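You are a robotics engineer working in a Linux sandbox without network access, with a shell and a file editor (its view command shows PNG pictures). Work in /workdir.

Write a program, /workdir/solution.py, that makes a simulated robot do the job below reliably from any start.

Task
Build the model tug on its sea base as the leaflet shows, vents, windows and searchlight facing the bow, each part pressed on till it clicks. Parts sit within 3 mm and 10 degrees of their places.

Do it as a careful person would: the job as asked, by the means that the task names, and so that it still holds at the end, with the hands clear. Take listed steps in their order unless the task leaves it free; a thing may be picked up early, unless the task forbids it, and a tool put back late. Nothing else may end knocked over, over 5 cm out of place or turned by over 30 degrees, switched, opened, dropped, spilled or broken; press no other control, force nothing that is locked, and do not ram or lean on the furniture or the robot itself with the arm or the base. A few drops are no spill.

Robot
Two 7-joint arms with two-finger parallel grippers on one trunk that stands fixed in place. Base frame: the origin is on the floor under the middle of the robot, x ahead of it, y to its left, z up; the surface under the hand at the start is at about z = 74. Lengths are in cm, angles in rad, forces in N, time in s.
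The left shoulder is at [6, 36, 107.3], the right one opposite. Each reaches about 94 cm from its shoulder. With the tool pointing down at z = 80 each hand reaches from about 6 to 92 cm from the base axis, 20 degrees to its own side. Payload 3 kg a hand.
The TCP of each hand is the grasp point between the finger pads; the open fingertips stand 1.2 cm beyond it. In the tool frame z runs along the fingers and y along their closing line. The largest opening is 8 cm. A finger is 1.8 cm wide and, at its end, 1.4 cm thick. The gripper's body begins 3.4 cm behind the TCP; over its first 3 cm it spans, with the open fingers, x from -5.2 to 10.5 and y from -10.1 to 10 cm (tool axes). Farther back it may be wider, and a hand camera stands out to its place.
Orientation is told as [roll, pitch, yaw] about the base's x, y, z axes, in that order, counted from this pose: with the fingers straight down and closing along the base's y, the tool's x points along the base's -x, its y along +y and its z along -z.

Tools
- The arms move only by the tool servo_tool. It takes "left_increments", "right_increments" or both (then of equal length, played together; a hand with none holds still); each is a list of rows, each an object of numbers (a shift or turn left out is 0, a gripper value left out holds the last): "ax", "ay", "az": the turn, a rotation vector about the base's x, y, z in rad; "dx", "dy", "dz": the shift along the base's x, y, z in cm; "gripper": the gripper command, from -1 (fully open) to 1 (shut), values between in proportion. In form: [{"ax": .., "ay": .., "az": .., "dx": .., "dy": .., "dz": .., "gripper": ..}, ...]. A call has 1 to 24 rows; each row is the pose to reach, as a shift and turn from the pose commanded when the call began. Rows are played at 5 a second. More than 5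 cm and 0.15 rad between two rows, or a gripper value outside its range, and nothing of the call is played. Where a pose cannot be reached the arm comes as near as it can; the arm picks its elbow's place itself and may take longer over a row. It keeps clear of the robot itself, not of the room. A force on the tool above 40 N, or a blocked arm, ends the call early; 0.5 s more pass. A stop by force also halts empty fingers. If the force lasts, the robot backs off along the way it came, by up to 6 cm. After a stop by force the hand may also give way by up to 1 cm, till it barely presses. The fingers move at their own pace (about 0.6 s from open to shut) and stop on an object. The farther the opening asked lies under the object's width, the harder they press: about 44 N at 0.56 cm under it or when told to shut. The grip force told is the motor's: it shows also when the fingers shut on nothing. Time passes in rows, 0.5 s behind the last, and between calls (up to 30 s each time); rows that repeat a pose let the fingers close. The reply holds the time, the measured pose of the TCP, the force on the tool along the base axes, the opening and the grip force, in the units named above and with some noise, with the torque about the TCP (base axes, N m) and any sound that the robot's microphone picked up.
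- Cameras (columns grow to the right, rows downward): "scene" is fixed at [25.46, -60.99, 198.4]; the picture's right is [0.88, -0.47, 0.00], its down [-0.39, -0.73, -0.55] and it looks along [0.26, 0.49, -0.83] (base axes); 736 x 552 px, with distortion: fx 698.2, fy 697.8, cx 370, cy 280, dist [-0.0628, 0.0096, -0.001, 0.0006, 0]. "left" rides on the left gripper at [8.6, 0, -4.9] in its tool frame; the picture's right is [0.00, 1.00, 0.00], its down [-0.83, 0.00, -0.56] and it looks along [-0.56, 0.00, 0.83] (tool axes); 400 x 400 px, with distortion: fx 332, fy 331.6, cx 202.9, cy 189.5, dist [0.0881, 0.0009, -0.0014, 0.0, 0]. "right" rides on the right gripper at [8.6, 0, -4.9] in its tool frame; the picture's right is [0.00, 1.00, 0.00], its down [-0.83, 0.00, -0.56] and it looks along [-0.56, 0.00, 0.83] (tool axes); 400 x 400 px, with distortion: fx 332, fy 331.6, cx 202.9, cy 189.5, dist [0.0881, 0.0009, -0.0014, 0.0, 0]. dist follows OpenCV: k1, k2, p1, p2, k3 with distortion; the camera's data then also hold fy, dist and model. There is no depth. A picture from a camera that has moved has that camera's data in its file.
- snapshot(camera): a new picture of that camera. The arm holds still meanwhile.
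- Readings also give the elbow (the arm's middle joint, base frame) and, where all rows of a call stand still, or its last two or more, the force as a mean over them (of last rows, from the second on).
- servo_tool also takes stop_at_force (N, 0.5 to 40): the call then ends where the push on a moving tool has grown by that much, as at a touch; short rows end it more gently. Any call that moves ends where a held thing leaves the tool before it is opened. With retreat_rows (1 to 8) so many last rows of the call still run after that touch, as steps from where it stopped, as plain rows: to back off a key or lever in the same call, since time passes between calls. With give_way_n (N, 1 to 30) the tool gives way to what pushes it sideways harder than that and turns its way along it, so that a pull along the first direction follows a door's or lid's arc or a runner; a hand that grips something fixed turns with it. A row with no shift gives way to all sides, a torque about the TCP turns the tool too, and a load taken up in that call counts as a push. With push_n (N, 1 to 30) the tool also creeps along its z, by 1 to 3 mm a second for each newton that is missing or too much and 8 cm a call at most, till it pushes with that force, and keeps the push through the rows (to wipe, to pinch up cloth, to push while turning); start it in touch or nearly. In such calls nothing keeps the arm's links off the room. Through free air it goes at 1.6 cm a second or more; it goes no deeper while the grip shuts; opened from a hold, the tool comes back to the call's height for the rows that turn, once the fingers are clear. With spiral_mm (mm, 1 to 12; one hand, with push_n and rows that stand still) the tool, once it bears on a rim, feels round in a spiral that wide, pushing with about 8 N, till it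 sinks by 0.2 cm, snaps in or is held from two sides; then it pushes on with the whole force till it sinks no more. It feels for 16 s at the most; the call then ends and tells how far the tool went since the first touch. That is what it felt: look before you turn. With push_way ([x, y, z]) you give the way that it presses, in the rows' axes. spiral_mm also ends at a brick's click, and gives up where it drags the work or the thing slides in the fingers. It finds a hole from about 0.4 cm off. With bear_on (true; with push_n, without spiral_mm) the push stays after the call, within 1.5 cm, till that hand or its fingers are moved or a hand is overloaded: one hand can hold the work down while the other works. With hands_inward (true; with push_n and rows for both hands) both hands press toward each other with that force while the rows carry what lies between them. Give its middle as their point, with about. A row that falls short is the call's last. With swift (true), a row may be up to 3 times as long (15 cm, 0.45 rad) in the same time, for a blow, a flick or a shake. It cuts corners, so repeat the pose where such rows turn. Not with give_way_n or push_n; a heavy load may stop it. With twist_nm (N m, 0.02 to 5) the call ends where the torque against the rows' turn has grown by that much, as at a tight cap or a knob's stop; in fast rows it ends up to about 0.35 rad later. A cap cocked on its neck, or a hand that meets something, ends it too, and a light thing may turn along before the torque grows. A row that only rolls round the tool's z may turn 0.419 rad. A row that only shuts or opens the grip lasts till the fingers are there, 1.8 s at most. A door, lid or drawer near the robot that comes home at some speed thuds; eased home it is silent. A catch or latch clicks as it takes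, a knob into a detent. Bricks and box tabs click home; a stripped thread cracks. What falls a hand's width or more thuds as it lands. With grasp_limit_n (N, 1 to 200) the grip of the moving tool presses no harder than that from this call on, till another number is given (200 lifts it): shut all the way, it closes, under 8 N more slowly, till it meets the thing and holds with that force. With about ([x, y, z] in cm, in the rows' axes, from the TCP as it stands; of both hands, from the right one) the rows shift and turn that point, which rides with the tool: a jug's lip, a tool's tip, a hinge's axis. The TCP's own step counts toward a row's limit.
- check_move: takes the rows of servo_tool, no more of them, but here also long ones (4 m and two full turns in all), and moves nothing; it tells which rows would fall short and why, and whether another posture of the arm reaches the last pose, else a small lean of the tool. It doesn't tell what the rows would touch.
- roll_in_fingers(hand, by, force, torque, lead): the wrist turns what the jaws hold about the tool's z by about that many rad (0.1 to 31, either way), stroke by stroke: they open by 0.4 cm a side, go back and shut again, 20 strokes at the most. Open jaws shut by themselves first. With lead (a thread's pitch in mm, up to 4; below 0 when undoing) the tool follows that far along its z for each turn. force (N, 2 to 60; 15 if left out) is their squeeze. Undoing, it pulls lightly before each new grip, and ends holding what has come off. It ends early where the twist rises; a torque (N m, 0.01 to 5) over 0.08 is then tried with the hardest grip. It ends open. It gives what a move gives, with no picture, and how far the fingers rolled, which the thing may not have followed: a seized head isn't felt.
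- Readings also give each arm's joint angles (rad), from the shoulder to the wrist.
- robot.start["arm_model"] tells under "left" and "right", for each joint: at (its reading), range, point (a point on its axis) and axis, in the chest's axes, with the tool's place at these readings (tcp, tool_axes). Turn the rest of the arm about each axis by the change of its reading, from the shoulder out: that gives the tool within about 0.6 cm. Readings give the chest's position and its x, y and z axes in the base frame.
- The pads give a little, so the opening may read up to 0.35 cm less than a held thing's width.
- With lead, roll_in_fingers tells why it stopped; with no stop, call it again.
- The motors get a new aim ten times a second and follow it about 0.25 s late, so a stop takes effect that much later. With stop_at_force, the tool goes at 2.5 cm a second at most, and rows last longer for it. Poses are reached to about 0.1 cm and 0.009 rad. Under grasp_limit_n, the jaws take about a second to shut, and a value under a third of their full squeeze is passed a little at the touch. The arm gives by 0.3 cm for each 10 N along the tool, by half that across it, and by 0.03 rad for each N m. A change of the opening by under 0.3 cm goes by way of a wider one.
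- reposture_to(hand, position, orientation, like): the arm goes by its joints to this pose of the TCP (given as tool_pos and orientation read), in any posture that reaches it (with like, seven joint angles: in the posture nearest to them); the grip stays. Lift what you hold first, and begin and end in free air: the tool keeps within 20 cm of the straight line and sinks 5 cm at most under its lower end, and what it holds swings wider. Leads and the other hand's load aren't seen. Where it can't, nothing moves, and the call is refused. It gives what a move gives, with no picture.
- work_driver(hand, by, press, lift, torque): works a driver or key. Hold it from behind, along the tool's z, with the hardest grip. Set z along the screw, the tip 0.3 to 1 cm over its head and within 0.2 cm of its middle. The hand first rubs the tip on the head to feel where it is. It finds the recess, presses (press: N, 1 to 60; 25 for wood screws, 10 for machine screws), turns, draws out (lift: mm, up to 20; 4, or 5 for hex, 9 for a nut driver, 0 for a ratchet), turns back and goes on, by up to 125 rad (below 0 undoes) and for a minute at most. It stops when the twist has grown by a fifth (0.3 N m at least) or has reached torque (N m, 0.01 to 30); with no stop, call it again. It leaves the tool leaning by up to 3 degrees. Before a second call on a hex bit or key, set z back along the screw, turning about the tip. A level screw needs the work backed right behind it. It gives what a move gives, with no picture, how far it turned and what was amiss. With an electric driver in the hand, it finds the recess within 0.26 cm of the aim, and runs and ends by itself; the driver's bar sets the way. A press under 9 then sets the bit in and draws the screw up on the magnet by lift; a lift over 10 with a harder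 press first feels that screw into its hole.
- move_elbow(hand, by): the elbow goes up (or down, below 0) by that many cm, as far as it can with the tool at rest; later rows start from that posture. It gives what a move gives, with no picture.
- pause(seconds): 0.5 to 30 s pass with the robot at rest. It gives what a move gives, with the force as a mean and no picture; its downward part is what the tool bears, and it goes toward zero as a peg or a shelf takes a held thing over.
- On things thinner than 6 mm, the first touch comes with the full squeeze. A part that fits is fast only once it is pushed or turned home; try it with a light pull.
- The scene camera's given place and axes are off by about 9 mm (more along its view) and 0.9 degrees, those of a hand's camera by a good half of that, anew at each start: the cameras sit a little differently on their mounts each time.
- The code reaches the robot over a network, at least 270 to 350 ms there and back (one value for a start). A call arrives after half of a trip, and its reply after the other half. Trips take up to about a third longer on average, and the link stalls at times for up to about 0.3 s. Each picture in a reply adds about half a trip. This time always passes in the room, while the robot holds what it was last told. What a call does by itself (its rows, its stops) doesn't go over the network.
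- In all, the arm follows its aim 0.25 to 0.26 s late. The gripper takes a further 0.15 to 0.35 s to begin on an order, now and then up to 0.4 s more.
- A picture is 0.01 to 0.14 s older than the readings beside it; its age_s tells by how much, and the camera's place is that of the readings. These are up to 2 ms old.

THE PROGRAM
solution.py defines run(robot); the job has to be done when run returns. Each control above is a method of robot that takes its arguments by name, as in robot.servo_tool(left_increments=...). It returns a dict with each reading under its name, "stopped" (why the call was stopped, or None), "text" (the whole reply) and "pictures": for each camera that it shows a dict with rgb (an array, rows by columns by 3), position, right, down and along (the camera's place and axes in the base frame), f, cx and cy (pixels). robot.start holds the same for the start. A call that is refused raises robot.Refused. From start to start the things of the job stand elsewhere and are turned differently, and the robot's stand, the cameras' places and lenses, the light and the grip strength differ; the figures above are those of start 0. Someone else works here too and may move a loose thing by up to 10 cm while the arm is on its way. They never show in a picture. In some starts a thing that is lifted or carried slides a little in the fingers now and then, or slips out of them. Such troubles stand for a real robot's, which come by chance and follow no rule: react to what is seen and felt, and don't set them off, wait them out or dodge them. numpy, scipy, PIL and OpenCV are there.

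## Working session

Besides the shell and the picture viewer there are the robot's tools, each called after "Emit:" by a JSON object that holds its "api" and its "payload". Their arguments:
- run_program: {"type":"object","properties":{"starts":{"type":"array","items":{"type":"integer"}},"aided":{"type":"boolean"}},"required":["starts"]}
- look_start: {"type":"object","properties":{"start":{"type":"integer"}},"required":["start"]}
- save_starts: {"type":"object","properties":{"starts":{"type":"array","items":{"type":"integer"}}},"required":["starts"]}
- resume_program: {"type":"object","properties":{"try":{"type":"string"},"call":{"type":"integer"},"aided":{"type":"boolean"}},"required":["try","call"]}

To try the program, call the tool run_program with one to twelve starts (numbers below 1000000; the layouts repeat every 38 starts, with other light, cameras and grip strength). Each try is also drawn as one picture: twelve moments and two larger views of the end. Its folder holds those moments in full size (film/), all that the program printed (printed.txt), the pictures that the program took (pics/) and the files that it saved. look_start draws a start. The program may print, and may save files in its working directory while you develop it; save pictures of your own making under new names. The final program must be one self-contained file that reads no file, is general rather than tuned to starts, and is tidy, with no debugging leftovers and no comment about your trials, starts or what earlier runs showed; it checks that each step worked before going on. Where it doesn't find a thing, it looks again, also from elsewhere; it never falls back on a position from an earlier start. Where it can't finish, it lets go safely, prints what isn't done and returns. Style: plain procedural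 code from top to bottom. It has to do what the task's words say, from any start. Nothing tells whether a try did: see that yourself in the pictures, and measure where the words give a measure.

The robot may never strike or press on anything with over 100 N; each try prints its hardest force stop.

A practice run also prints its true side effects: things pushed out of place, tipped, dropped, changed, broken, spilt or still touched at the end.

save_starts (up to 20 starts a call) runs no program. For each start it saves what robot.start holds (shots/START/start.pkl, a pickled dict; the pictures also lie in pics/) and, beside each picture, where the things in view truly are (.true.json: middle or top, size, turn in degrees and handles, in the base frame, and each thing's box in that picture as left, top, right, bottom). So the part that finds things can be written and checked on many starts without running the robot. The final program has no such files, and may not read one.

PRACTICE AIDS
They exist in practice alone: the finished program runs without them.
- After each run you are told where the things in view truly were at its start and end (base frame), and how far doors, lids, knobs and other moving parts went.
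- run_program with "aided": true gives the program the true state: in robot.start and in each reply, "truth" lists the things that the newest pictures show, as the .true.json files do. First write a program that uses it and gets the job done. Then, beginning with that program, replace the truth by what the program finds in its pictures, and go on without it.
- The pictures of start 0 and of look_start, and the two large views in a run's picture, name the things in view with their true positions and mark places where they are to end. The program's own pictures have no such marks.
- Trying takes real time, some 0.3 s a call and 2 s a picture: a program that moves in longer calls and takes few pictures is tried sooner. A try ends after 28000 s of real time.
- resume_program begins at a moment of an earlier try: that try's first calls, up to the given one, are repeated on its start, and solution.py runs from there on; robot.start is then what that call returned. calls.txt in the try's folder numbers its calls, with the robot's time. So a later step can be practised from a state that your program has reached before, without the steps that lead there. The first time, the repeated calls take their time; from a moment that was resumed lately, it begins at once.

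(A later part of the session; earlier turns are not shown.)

```bash
cd /workdir && cat src/c_arm.py src/d_see.py src/e_fit.py
```

```text
# ---------------------------------------------------------------- the arms

HANDS = ("left", "right")
SIDE = {"left": 1, "right": -1}
OTHER = {"left": "right", "right": "left"}
ARM_LENGTH, WRIST_BACK, WRIST_OFFSET = 71.9, 20.7, 8.8
# The forearm's end as boxes round the wrist, with x toward the shoulder and z along the tool.
FOREARM_BOXES = np.array([[(0, -13, -5), (12, 13, 5)], [(0, -7, -5.5), (14.5, 7, 5.5)]])
ROW_SHIFT, ROW_TURN = 4.5, 0.135

rig = {}     # the robot, its last readings, the hand cameras' mounts and the sounds heard


def tool_at(position, yaw, lean=(0, 0, 0)):
    """A tool pose: fingers down, turned by yaw, then leant by a turn about the room's axes."""
    return pose_of(position, turn(lean) @ turn(UP * yaw) @ TOOL_DOWN)


def tool_pose(hand):
    return rig["pose"][hand]


def opening(hand):
    return rig["reading"][f"{hand}_gripper_width"]


def note(reply):
    """Keeps a reply's readings and sounds."""
    rig["reading"].update({key: value for key, value in reply.items() if key.startswith(HANDS)})
    for hand in HANDS:
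        rotation = Rotation.from_euler("xyz", rig["reading"][f"{hand}_orientation"]).as_matrix()
        rig["pose"][hand] = pose_of(rig["reading"][f"{hand}_tool_pos"], rotation @ TOOL_DOWN)
    for line in reply["text"].splitlines():
        if line.startswith("heard"):
            rig["heard"] += [word.strip(",.") for word in line.split()[1:]]
    return reply


def shoulder(hand):
    return np.add(rig["start"]["chest position"], rig["start"]["arm_model"][hand]["point"][1])


def wrist_window(hand, position):
    """The middle and half width of the tool yaws that the last joint allows at a place."""
    arm = rig["start"]["arm_model"][hand]
    way = position - shoulder(hand)
    low, high = arm["range"][6]
    return np.arctan2(way[1], way[0]) + np.sign(arm["axis"][6][2]) * (low + high) / 2, (high - low) / 2


def coordinates(hand, pose):
    """A tool pose as position, yaw (counted the way that the wrist has to turn) and lean."""
    rotation = pose[:3, :3] @ TOOL_DOWN
    middle, _ = wrist_window(hand, pose[:3, 3])
    yaw = np.arctan2(rotation[1, 0] - rotation[0, 1], rotation[0, 0] + rotation[1, 1])
    return np.r_[pose[:3, 3], middle + wrap(yaw - middle), turn_vector(rotation @ turn(-UP * yaw))]


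def reach_to_spare(hand, pose):
    """How far (cm) a tool pose lies inside the arm's reach; a wrist near its stop counts as well."""
    along = pose[:3, 2]
    way = pose[:3, 3] - WRIST_BACK * along - shoulder(hand)
    stretch = np.hypot(way @ along, np.linalg.norm(way - (way @ along) * along) - WRIST_OFFSET)
    middle, half = wrist_window(hand, pose[:3, 3])
    return min(ARM_LENGTH - stretch, 10 * (half - 0.25 - abs(coordinates(hand, pose)[3] - middle)),
               SIDE[hand] * pose[1, 3] + 26)


def path_through(hand, poses, pace=1.0):
    """The poses of the rows that lead through the given ones, gently at both ends."""
    points = np.array([coordinates(hand, pose) for pose in poses])
    steps = np.diff(points, axis=0)
    lengths = np.maximum(np.linalg.norm(steps[:, :3], axis=1) / ROW_SHIFT,
                         (np.abs(steps[:, 3]) + np.linalg.norm(steps[:, 4:], axis=1)) / ROW_TURN)
    marks = np.r_[0, np.cumsum(lengths + 1e-6)]
    speeds = np.r_[0.5, np.ones(max(0, int(np.ceil(marks[-1] / pace - 1.15)))), 0.5, 0.15]
    places = np.cumsum(speeds) / speeds.sum() * marks[-1]
    rows = np.array([np.interp(places, marks, column) for column in points.T]).T
    return [tool_at(row[:3], row[3], row[4:]) for row in rows]


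def rows_from(origin, poses, width=None):
    names = ("dx", "dy", "dz", "ax", "ay", "az")
    grip = {} if width is None else {"gripper": float(np.clip(1 - width / 4, -1, 1))}
    return [dict(zip(names, map(float, np.r_[pose[:3, 3] - origin[:3, 3],
                                             turn_vector(pose[:3, :3] @ origin[:3, :3].T)])), **grip) for pose in poses]


def servo(hand, rows, **options):
    return note(rig["robot"].servo_tool(**{f"{hand}_increments": rows}, **options))


def move(hand, *poses, width=None, pace=1.0, **options):
    """Moves the tool through the poses and lets it settle. Tells whether it got there."""
    origin = tool_pose(hand)
    path = path_through(hand, [origin, *poses], pace) + [poses[-1]] * 2
    for done in range(0, len(path), 24):
        stretch = path[done:done + 24]
        if servo(hand, rows_from(origin, stretch, width), **options)["stopped"]:
            return False
        origin = stretch[-1]
    return np.linalg.norm(tool_pose(hand)[:3, 3] - origin[:3, 3]) < 1


def set_opening(hand, width, **options):
    servo(hand, rows_from(np.eye(4), [np.eye(4)] * 2, width), **options)


def hand_boxes(width):
    """The fingers, the gripper's body, its camera and the wrist, as (low, high) corners in the tool frame."""
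    fingers = [((-x, side * width / 2, z0), (x, side * (width / 2 + thick), z1)) for side in (-1, 1)
               for x, thick, z0, z1 in ((0.9, 1.45, -0.3, 1.2), (1.0, 2.0, -1.6, -0.3), (1.05, 2.7, -3.4, -1.6))]
    body = [((-2.0, -10.2, -6), (2.0, 10.2, -3.4)), ((-3.2, -10.4, -12), (3.2, 10.4, -6)),
            ((-5.3, -2.2, -9), (0, 2.2, -4.6)), ((0, -0.8, -9), (8, 0.8, -5)), ((6.6, -1.8, -8), (10.5, 1.8, -3.4)),
            ((-6, -6, -28), (6, 6, -10))]
    return np.sort(np.array(fingers + body, float), axis=1)


# ---------------------------------------------------------------- the hand cameras

def camera_frame(picture):
    u, _, vt = np.linalg.svd(np.array([picture["right"], picture["down"], picture["along"]], float).T)
    return pose_of(picture["position"], u @ vt)


def view_of(hand, picture):
    frame = camera_frame(picture)
    lens = np.array([[picture["f"], 0, picture["cx"]], [0, picture["fy"], picture["cy"]], [0, 0, 1]], float)
    return dict(hand=hand, rgb=np.asarray(picture["rgb"])[..., :3], frame=frame, lens=lens, width=opening(hand),
                dist=np.array(picture["dist"], float), tool=frame @ inverse(rig["mount"][hand]))


def take_view(hand):
    return view_of(hand, note(rig["robot"].snapshot(camera=hand))["pictures"][hand])


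def camera_of(view):
    return view["frame"] @ rig["trim"][view["hand"]]


def project(view, points):
    """The pixels of points in the room; what lies far off the camera's axis lands outside the picture."""
    local = carry(inverse(camera_of(view)), points)
    x, y = (np.clip(local[..., i] / np.maximum(local[..., 2], 0.01), -1, 1) for i in (0, 1))
    k1, k2, p1, p2, k3 = view["dist"]
    r = x * x + y * y
    gain = 1 + r * (k1 + r * (k2 + r * k3))
    bent = np.stack([x * gain + 2 * p1 * x * y + p2 * (r + 2 * x * x),
                     y * gain + 2 * p2 * x * y + p1 * (r + 2 * y * y)], -1)
    return bent * view["lens"].diagonal()[:2] + view["lens"][:2, 2]


def rays_through(view, pixels):
    flat = cv2.undistortPoints(np.reshape(pixels, (-1, 1, 2)).astype(float), view["lens"], view["dist"])[:, 0]
    return unit(np.c_[flat, np.ones(len(flat))] @ camera_of(view)[:3, :3].T)


def on_plane(view, pixels, z):
    origin, rays = camera_of(view)[:3, 3], rays_through(view, pixels)
    return origin + rays * ((z - origin[2]) / np.minimum(rays[:, 2], -0.01))[:, None]


def inside(view, pixels, border=0):
    return ((pixels >= border) & (pixels <= np.array(view["rgb"].shape[1::-1]) - 1 - border)).all(-1)


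def aimed_at(hand, target, distance, yaw, pitch=0.0):
    """The tool pose that puts a point in the middle of the hand's picture; pitch makes the view steeper."""
    pose = tool_at((0, 0, 0), yaw, turn(UP * yaw) @ (0, pitch, 0))
    return shifted(pose, target - carry(pose @ rig["mount"][hand], (0, 0, distance)))


# ---------------------------------------------------------------- fitting shapes to pictures
# A scene is a list of (model, pose) that stand on the table.

def fingers_in(view):
    """The camera's own fingers as a scene, a little larger than they are."""
    solids = [(block(*(box + [[-0.1], [0.1]]).T.ravel()), UNKNOWN) for box in hand_boxes(view["width"])[:6]]
    if "fingers" not in view:
        view["fingers"] = [(make_model(solids), view["tool"])]
    return view["fingers"]


def render(scene, origin, rays):
    """The depth and the colour that each ray meets."""
    nearest, colours = np.full(len(rays), np.inf), np.ones((len(rays), 3))
    for model, pose in scene:
        depth, face = cast(model, pose, origin, rays)
        hit = depth < nearest
        nearest[hit] = depth[hit]
        colours[hit] = lit(model["colours"][face[hit]], model["planes"][face[hit], :3] @ pose[2, :3])
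    return nearest, colours


def lit(colours, upward):
    """Colours as they show on faces that look up by so much: the light comes from above and leaves a sheen."""
    return colours * (0.5 + 0.45 * upward.clip(-0.6, 1))[..., None] + 0.3 * upward.clip(0, 1)[..., None]


def visible_edges(model, pose, view, others, spacing=4):
    """Points on the model's edges that show in a view: in its frame, their pixels, normals and colour steps."""
    origin = camera_of(view)[:3, 3]
    eye, edges, planes = carry(inverse(pose), origin), model["edges"], model["planes"]
    facing = (planes[:, :3] @ eye + planes[:, 3] > 0)[edges[:, 2:]]
    sharp = (planes[edges[:, 2], :3] * planes[edges[:, 3], :3]).sum(1) < 0.8
    edges = edges[facing.any(1) & (sharp | ~facing.all(1))]
    a, b = model["corners"][edges[:, 0]], model["corners"][edges[:, 1]]
    lengths = view["lens"][0, 0] * np.linalg.norm(unit(b - eye) - unit(a - eye), axis=1) + 1e-9
    ends = np.cumsum(lengths)
    spacing = np.clip(ends[-1] / 150, 1.5, spacing)
    places = np.arange(spacing / 2, ends[-1], spacing)
    k = np.searchsorted(ends, places)
    local = b[k] + (a[k] - b[k]) * ((ends[k] - places) / lengths[k])[:, None]
    pixels = project(view, carry(pose, local))
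    along = unit(project(view, carry(pose, local + 0.01 * unit(b[k] - a[k]))) - pixels)
    shown = inside(view, pixels, 4)
    local, pixels, normals = local[shown], pixels[shown], along[shown, ::-1] * (-1, 1)
    if len(local) == 0:
        return local, pixels, normals, local
    ways = carry(pose, local) - origin
    rays = np.vstack([unit(ways), rays_through(view, pixels + normals), rays_through(view, pixels - normals)])
    depth, colours = render([(model, pose), *others, *fingers_in(view)], origin, rays)
    steps = np.subtract(*colours.reshape(3, -1, 3)[1:])
    shown = (depth[:len(ways)] > np.linalg.norm(ways, axis=1) - 0.05) & (np.linalg.norm(steps, axis=1) > 0.25)
    return local[shown], pixels[shown], normals[shown], unit(steps[shown])


def find_edges(view, pixels, normals, steps, reach):
    """How far along its normal each pixel's colour step truly lies, and how clear it is (0 to 1)."""
    offsets = np.arange(-reach - 1, reach + 1.01, 0.5)
    image, profile = view["rgb"].astype(np.float32), 0
    for aside in (-1, 0, 1):
        spots = (pixels + aside * normals[:, ::-1] * (1, -1))[:, None] + offsets[:, None] * normals[:, None]
        profile = profile + cv2.remap(image, spots.astype(np.float32), None, cv2.INTER_CUBIC,
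                                      borderMode=cv2.BORDER_REPLICATE) / 3
    slope = ((profile[:, 2:] - profile[:, :-2]) * steps[:, None]).sum(2)
    before, here, after, offsets = slope[:, :-2], slope[:, 1:-1], slope[:, 2:], offsets[2:-2]
    scores = np.where((here >= after) & (here > before), here * np.exp(-0.8 * (offsets / reach) ** 2), 0)
    best = np.arange(len(scores)), scores.argmax(1)
    bend = np.minimum(before - 2 * here + after, -1e-6)[best]
    clear = np.clip(scores[best] / 12, 0, 1) * (scores[best] > 3)
    return offsets[best[1]] + np.clip(0.25 * (before - after)[best] / bend, -0.5, 0.5), clear


def nudge(values):
    return pose_of(values[:3], turn(values[3:]))


# How far a pose may be off, along and about three axes.
ON_TABLE = (3, 3, 1e-4, 1e-5, 1e-5, 0.5)
ANYHOW = (1, 1, 0.4, 0.15, 0.15, 0.3)


def fit_pose(model, pose, views, others=(), reaches=(6, 3, 2), doubt=ON_TABLE, axes=np.eye(3), trimmed=()):
    """Moves a pose till the model's edges lie on those in the views, and with it the trimmed hands' cameras.
    doubt tells how far it may be off along and about the axes. Gives the pose and the share of edges that fit."""
    pivot = pose_of(carry(pose, model["middle"]), axes)
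    scale = np.r_[doubt, [1, 1, 1, 0.015, 0.015, 0.015] * len(trimmed)]
    trims, values = dict(rig["trim"]), np.zeros(len(scale))

    def apply(values):
        changes = (values * scale).reshape(-1, 6)
        rig["trim"].update({hand: trims[hand] @ nudge(change) for hand, change in zip(trimmed, changes[1:])})
        return pivot @ nudge(changes[0]) @ inverse(pivot) @ pose

    def misses(values, found):
        moved = apply(values)
        return np.concatenate([((project(view, carry(moved, local)) - goal) * normals).sum(1)
                               for view, local, goal, normals, _ in found])

    for reach in reaches:
        found = []
        for view in views:
            local, pixels, normals, steps = visible_edges(model, apply(values), view, others)
            if len(local):
                offsets, clear = find_edges(view, pixels, normals, steps, reach)
                found.append((view, local, pixels + offsets[:, None] * normals, normals, clear))
        if not found:
            return pose, 0.0
        clear, miss = np.concatenate([entry[4] for entry in found]), misses(values, found)
        slopes = np.array([(misses(values + step, found) - miss) / 1e-3 for step in 1e-3 * np.eye(len(scale))]).T
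        step, left = np.zeros(len(scale)), miss
        for softness in (reach / 2, reach / 3, reach / 4, reach / 4):
            weighted = slopes.T * (0.2 * clear / (1 + (left / softness) ** 2))
            step = -np.linalg.solve(weighted @ slopes + np.eye(len(scale)), weighted @ miss + values)
            left = miss + slopes @ step
        values = values + step
    return apply(values), float(np.mean((np.abs(left) < 1.3) & (clear > 0)))
```

```bash
cd /workdir && cat src/f_room.py
```

```text
# ---------------------------------------------------------------- what stands on the table

TONES = np.float32([[1 / 3, 1, 0], [1 / 3, -1, 1], [1 / 3, 0, -1]])


def read_table(view):
    """Adds a view's tones (brightness and two hues, all as logs against the table's) and its bare table."""
    logs = np.log(cv2.GaussianBlur(view["rgb"].astype(np.float32), (0, 0), 0.8) + 6)
    tones = logs @ TONES
    soft = cv2.GaussianBlur(logs, (0, 0), 1.0)
    smooth = np.hypot(cv2.Sobel(soft, -1, 1, 0), cv2.Sobel(soft, -1, 0, 1)).max(2) / 8 < 0.028
    rows, columns = smooth.shape
    pixels = np.mgrid[0:rows:4, 0:columns:4][::-1].reshape(2, -1).T
    own = render(fingers_in(view), camera_of(view)[:3, 3], rays_through(view, pixels))[0] < np.inf
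    view["hidden"] = cv2.resize(cv2.dilate(own.reshape(rows // 4, -1).astype(np.uint8), np.ones((5, 5))),
                                (columns, rows)) > 0
    grey = smooth & ~view["hidden"] & (np.abs(tones[..., 1:] + 0.08).max(2) < 0.2)
    spots = on_plane(view, pixels, TABLE_Z)
    usual = grey[::4, ::4].ravel() & (np.abs(spots[:, :2] - (62, 0)) < (26, 34)).all(1)
    if usual.sum() > 150:
        rig["table"][view["hand"]] = np.median(tones[::4, ::4].reshape(-1, 3)[usual], axis=0)
    view["tones"] = tones = tones - rig["table"].get(view["hand"], np.median(tones[grey], axis=0))
    like = grey & (np.abs(tones[..., 1:]).max(2) < 0.09) & (np.abs(tones[..., 0] - 0.1) < 0.9)
    _, patches, stats, _ = cv2.connectedComponentsWithStats(cv2.erode(like.astype(np.uint8), np.ones((3, 3))))
    large = stats[:, cv2.CC_STAT_AREA] > (8 * view["lens"][0, 0] / (camera_of(view)[2, 3] - TABLE_Z)) ** 2
    view["bare"] = large[patches] & (patches > 0)
    return view


CELL = 0.3
GRID = np.moveaxis(np.mgrid[34:104:CELL, -58:58:CELL], 0, -1)


def sample(view, key, points):
    """A view's map at the pixels of some points, and which of them the view shows."""
    pixels = project(view, points)
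    shown = inside(view, pixels, 1)
    columns, rows = np.moveaxis(np.where(shown[..., None], pixels + 0.5, 0).astype(int), -1, 0)
    return view[key][rows, columns], shown & ~view["hidden"][rows, columns]


def at_height(places, z):
    return np.concatenate([places, np.full((*places.shape[:-1], 1), z)], -1)


def guess_base(views, closing=1.5):
    """The sea base's rough pose, bow either way, from where the views see blue at the sea's height.
    Gaps in the blue are closed up to the given width."""
    blue, seen = np.zeros((2, *GRID.shape[:2]))
    for view in views:
        tones, shown = sample(view, "tones", at_height(GRID, TABLE_Z + 2.4))
        blue, seen = blue + (shown & (tones[..., 1] < -0.1)), seen + shown
    sea = cv2.blur((blue > 0.5 * np.maximum(seen, 2)).astype(np.float32), (5, 5)) > 0.5
    sea = cv2.morphologyEx(sea.astype(np.uint8), cv2.MORPH_CLOSE, np.ones((int(closing / CELL),) * 2))
    count, patches, stats, _ = cv2.connectedComponentsWithStats(sea)
    if count < 2 or stats[1:, cv2.CC_STAT_AREA].max() * CELL ** 2 < 200:
        return None
    places = GRID[patches == 1 + stats[1:, cv2.CC_STAT_AREA].argmax()]
    way = np.linalg.eigh(np.cov(places.T))[1][:, 1]
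    return upright(*places.mean(0), TABLE_Z, np.arctan2(way[1], way[0]))


def carve(views, points):
    """Which points no view looks through to the bare table, and how many views show each."""
    free, seen = np.zeros(points.shape[:-1], bool), np.zeros(points.shape[:-1], int)
    for view in views:
        bare, shown = sample(view, "bare", points)
        free, seen = free | (bare & shown), seen + shown
    return ~free & (seen > 0), seen


def covered(scene, places, margin):
    """Which places on the table lie under the things of a scene."""
    under = np.zeros(places.shape[:-1], bool)
    for model, pose in scene:
        sides = ConvexHull(carry(pose, model["corners"])[:, :2]).equations
        near = np.linalg.norm(places - carry(pose, model["middle"])[:2], axis=-1) < model["radius"] + margin
        under[near] |= (places[near] @ sides[:, :2].T + sides[:, 2]).max(1) < margin
    return under


def skin_of(model, count):
    """Points spread over a model's outside, and the faces that they lie on."""
    chance, points, faces = np.random.default_rng(0), [], []
    for way in unit(block(-1, 1, -1, 1, -0.8, 0.8)):
        origin = model["middle"] + 5 * model["radius"] * way
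        rays = unit(chance.uniform(model["low"], model["high"], (count, 3)) - origin)
        depth, face = cast(model, np.eye(4), origin, rays)
        points.extend(origin + rays[face >= 0] * depth[face >= 0, None])
        faces.extend(face[face >= 0])
    chosen = chance.permutation(len(points))[:count]
    return np.array(points)[chosen], np.array(faces)[chosen]


def alike(tones, colours):
    """How well tones in a picture match expected colours, from 0 to 1."""
    return np.exp(-0.5 * (((tones - np.log(colours + 0.02) @ TONES) / (0.42, 0.17, 0.2)) ** 2).sum(-1))


def likeness(model, pose, views, others):
    """How well the views show a thing in its colours at a pose, with bare table round it; from 0 to 1."""
    inner, outer = [0.0], [0.5]
    for view in views:
        outline = project(view, carry(pose, model["corners"]))
        low, high = outline.min(0) - 8, outline.max(0) + 8
        pixels = np.mgrid[low[0]:high[0]:44j, low[1]:high[1]:44j].reshape(2, -1).T.round().astype(int)
        pixels = pixels[inside(view, pixels)]
        pixels = pixels[~view["hidden"][pixels[:, 1], pixels[:, 0]]]
        if len(pixels):
            origin, rays = camera_of(view)[:3, 3], rays_through(view, pixels)
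            (depth, colours), behind = render([(model, pose)], origin, rays), render(others, origin, rays)[0]
            tones = view["tones"][pixels[:, 1], pixels[:, 0]]
            match = alike(tones, colours)
            inner.extend(match[depth < behind])
            outer.extend(np.abs(tones[np.isinf(depth) & np.isinf(behind), 1:]).max(1) < 0.1)
    return np.mean(inner) * (0.5 + 0.5 * np.mean(outer))


def views_of(model, pose, views, most):
    """The views that show a thing from nearest."""
    middle = carry(pose, model["middle"])
    showing = [view for view in views if sample(view, "bare", middle)[1]]
    return sorted(showing, key=lambda view: np.linalg.norm(camera_of(view)[:3, 3] - middle))[:most]


def rough_poses(model, stance, yaws, places, views):
    """For each place, the yaw at which the model's colours show best in the views, and how well."""
    points, faces = skin_of(model, 110)
    normals = model["planes"][faces, :3] @ stance[:3, :3].T
    points, colours = carry(stance, points), lit(model["colours"][faces], normals[:, 2])
    scores, counts = np.zeros((2, len(yaws), len(places)))
    for view in views:
        shown = np.flatnonzero(sample(view, "bare", places)[1])
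        eye = camera_of(view)[:3, 3] - places[shown]
        for i, yaw in enumerate(yaws if len(shown) else ()):
            facing = unit(eye) @ turn(UP * yaw) @ normals.T > 0.25
            kept = facing.any(0)
            tones, seen = sample(view, "tones", places[shown, None] + points[kept] @ turn(UP * yaw).T)
            seen &= facing[:, kept]
            scores[i, shown] += (alike(tones, colours[kept]) * seen).sum(1)
            counts[i, shown] += seen.sum(1)
    scores /= counts + 25
    return scores.max(0), yaws[scores.argmax(0)]


def strange_on_boat(views, scene):
    """The top of the scene's first thing under the grid, and where the views show other colours than its own."""
    ground, under, eye = at_height(GRID, TABLE_Z), covered(scene[:1], GRID, 0), scene[0][1][:3, 3] + 1e4 * UP
    ground[under, 2] = np.maximum(TABLE_Z, eye[2] - cast(*scene[0], eye, unit(ground[under] - eye))[0])
    points, votes, seen = ground[under] + 0.6 * UP, 0, 0
    for view in views:
        origin = camera_of(view)[:3, 3]
        depth, colours = render(scene, origin, unit(points - origin))
        tones, shown = sample(view, "tones", points)
        shown &= depth > np.linalg.norm(points - origin, axis=1)
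        votes, seen = votes + shown * (alike(tones, colours) < 0.3), seen + shown
    under[under] = votes > 0.6 * seen
    return ground, cv2.morphologyEx(under.astype(np.uint8), cv2.MORPH_CLOSE, np.ones((3, 3))) > 0


def search(kind, views, others, anyhow):
    """Where the views show a part, as (certainty, pose), the best first. It is taken to stand on the table,
    unless it may lie anyhow; then the boat, the first of the other things, is searched too."""
    model, found = MODELS[kind], []
    ground, taken = strange_on_boat(views, others) if anyhow else (at_height(GRID, TABLE_Z), False)
    taken = taken | carve(views, at_height(GRID, TABLE_Z + 0.6))[0] & ~covered(others, GRID, 0.8)
    depth = cv2.distanceTransform(taken.astype(np.uint8), cv2.DIST_L2, 3) * CELL
    for stance in stances_of(kind) if anyhow else [np.eye(4)]:
        corners = carry(stance, model["corners"])
        size = np.array(cv2.minAreaRect(np.float32(corners[corners[:, 2] < 4, :2]))[1])
        radius = int((np.hypot(*size) / 2 + 1.8) / CELL)
        ring = cv2.circle(np.zeros((2 * radius + 1, 2 * radius + 1)), (radius, radius), radius, 1)
        alone = 1 - cv2.filter2D(taken.astype(float), -1, ring / ring.sum())
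        likely = (depth > 0.3 * min(*size, corners[:, 2].max())) & (alone > 0.55)
        if size.min() > 3:
            likely[::2], likely[:, ::2] = False, False
        places, yaws = ground[likely], np.arange(0, 2 * np.pi, min(1.6 / size.max(), 0.8))
        scores = rough_poses(model, stance, yaws[::4], places, views)[0] * alone[likely]
        kept = np.argsort(-scores)[:150]
        scores, best = rough_poses(model, stance, yaws, places[kept], views)
        places, scores = places[kept], scores * alone[likely][kept]
        for _ in range(2 if tilt_of(stance) else 4):
            if scores.max(initial=0) > 0.1:
                k = scores.argmax()
                found.append(settle(kind, upright(*places[k], best[k]) @ stance, views, others, anyhow))
                scores[np.linalg.norm(places - places[k], axis=1) < 2] = 0
    return sorted(found, key=first, reverse=True)


def find_leaflet(views, others):
    """The pose of the leaflet's stand: a wide block at the back, with bare table before and beside it."""
    taken, seen = carve(views, at_height(GRID, TABLE_Z + 0.6))
    ahead, aside = np.mgrid[-40:41, -84:85] * CELL
    block_part = (ahead > -0.8) & (np.abs(aside) < 22.8)
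    border = (ahead > -3) & ~block_part
    evidence = np.where((seen > 0) & ~covered(others, GRID, 0.8), 2.0 * taken - 1, 0)
    scores = cv2.filter2D(evidence, -1, block_part / block_part.sum() - border / border.sum(),
                          borderType=cv2.BORDER_CONSTANT)
    if scores.max() < 1:
        return None
    x, y = GRID.reshape(-1, 2)[scores.argmax()]
    views = [view for view in views if sample(view, "bare", np.array([x, y, TABLE_Z + 4]))[1]]
    # Things that stand close before it look like a part of its block, so its front may lie farther back.
    fits = [fit_pose(MODELS["leaflet"], upright(x + back, y, TABLE_Z, 0), views, others, (6, 3, 2))
            for back in np.arange(-0.5, 10, 0.8)]
    return max(fits, key=second)[0]


def other_things(views, known):
    """Points that fill whatever else may stand on the table."""
    places = GRID[::3, ::3]
    places = places[carve(views, at_height(places, TABLE_Z + 0.6))[0] & ~covered(known, places, 2.5)]
    columns = np.stack([at_height(places, TABLE_Z + z) for z in np.arange(2.5, 21, 1.2)])
    filled, seen = carve(views, columns)
    return columns[np.logical_and.accumulate(filled | (seen == 0))]


def settle(kind, pose, views, others, anyhow=False):
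    """Fits a loose part to the views, trying it turned as well, and if asked also tilted: (certainty, pose)."""
    model, fits = MODELS[kind], []
    views = views_of(model, pose, views, 5)
    foot = shifted(np.eye(4), carry(pose, model["middle"]))
    for quarter in LOOKALIKES.get(kind, (0,)):
        turned = foot @ upright(0, 0, 0, quarter * np.pi / 2) @ inverse(foot) @ pose
        fitted, share = fit_pose(model, turned, views, others, (18, 9, 4, 2) if model["radius"] > 6 else (8, 4, 2))
        fits.append((share * likeness(model, fitted, views, others), fitted))
    if anyhow:
        fitted, share = fit_pose(model, max(fits, key=first)[1], views, others, (8, 5, 3, 2), ANYHOW)
        fitted = shifted(fitted, UP * max(0, TABLE_Z - carry(fitted, model["corners"])[:, 2].min()))
        fits.append((0.82 * share * likeness(model, fitted, views, others), fitted))
    return max(fits, key=first)
```

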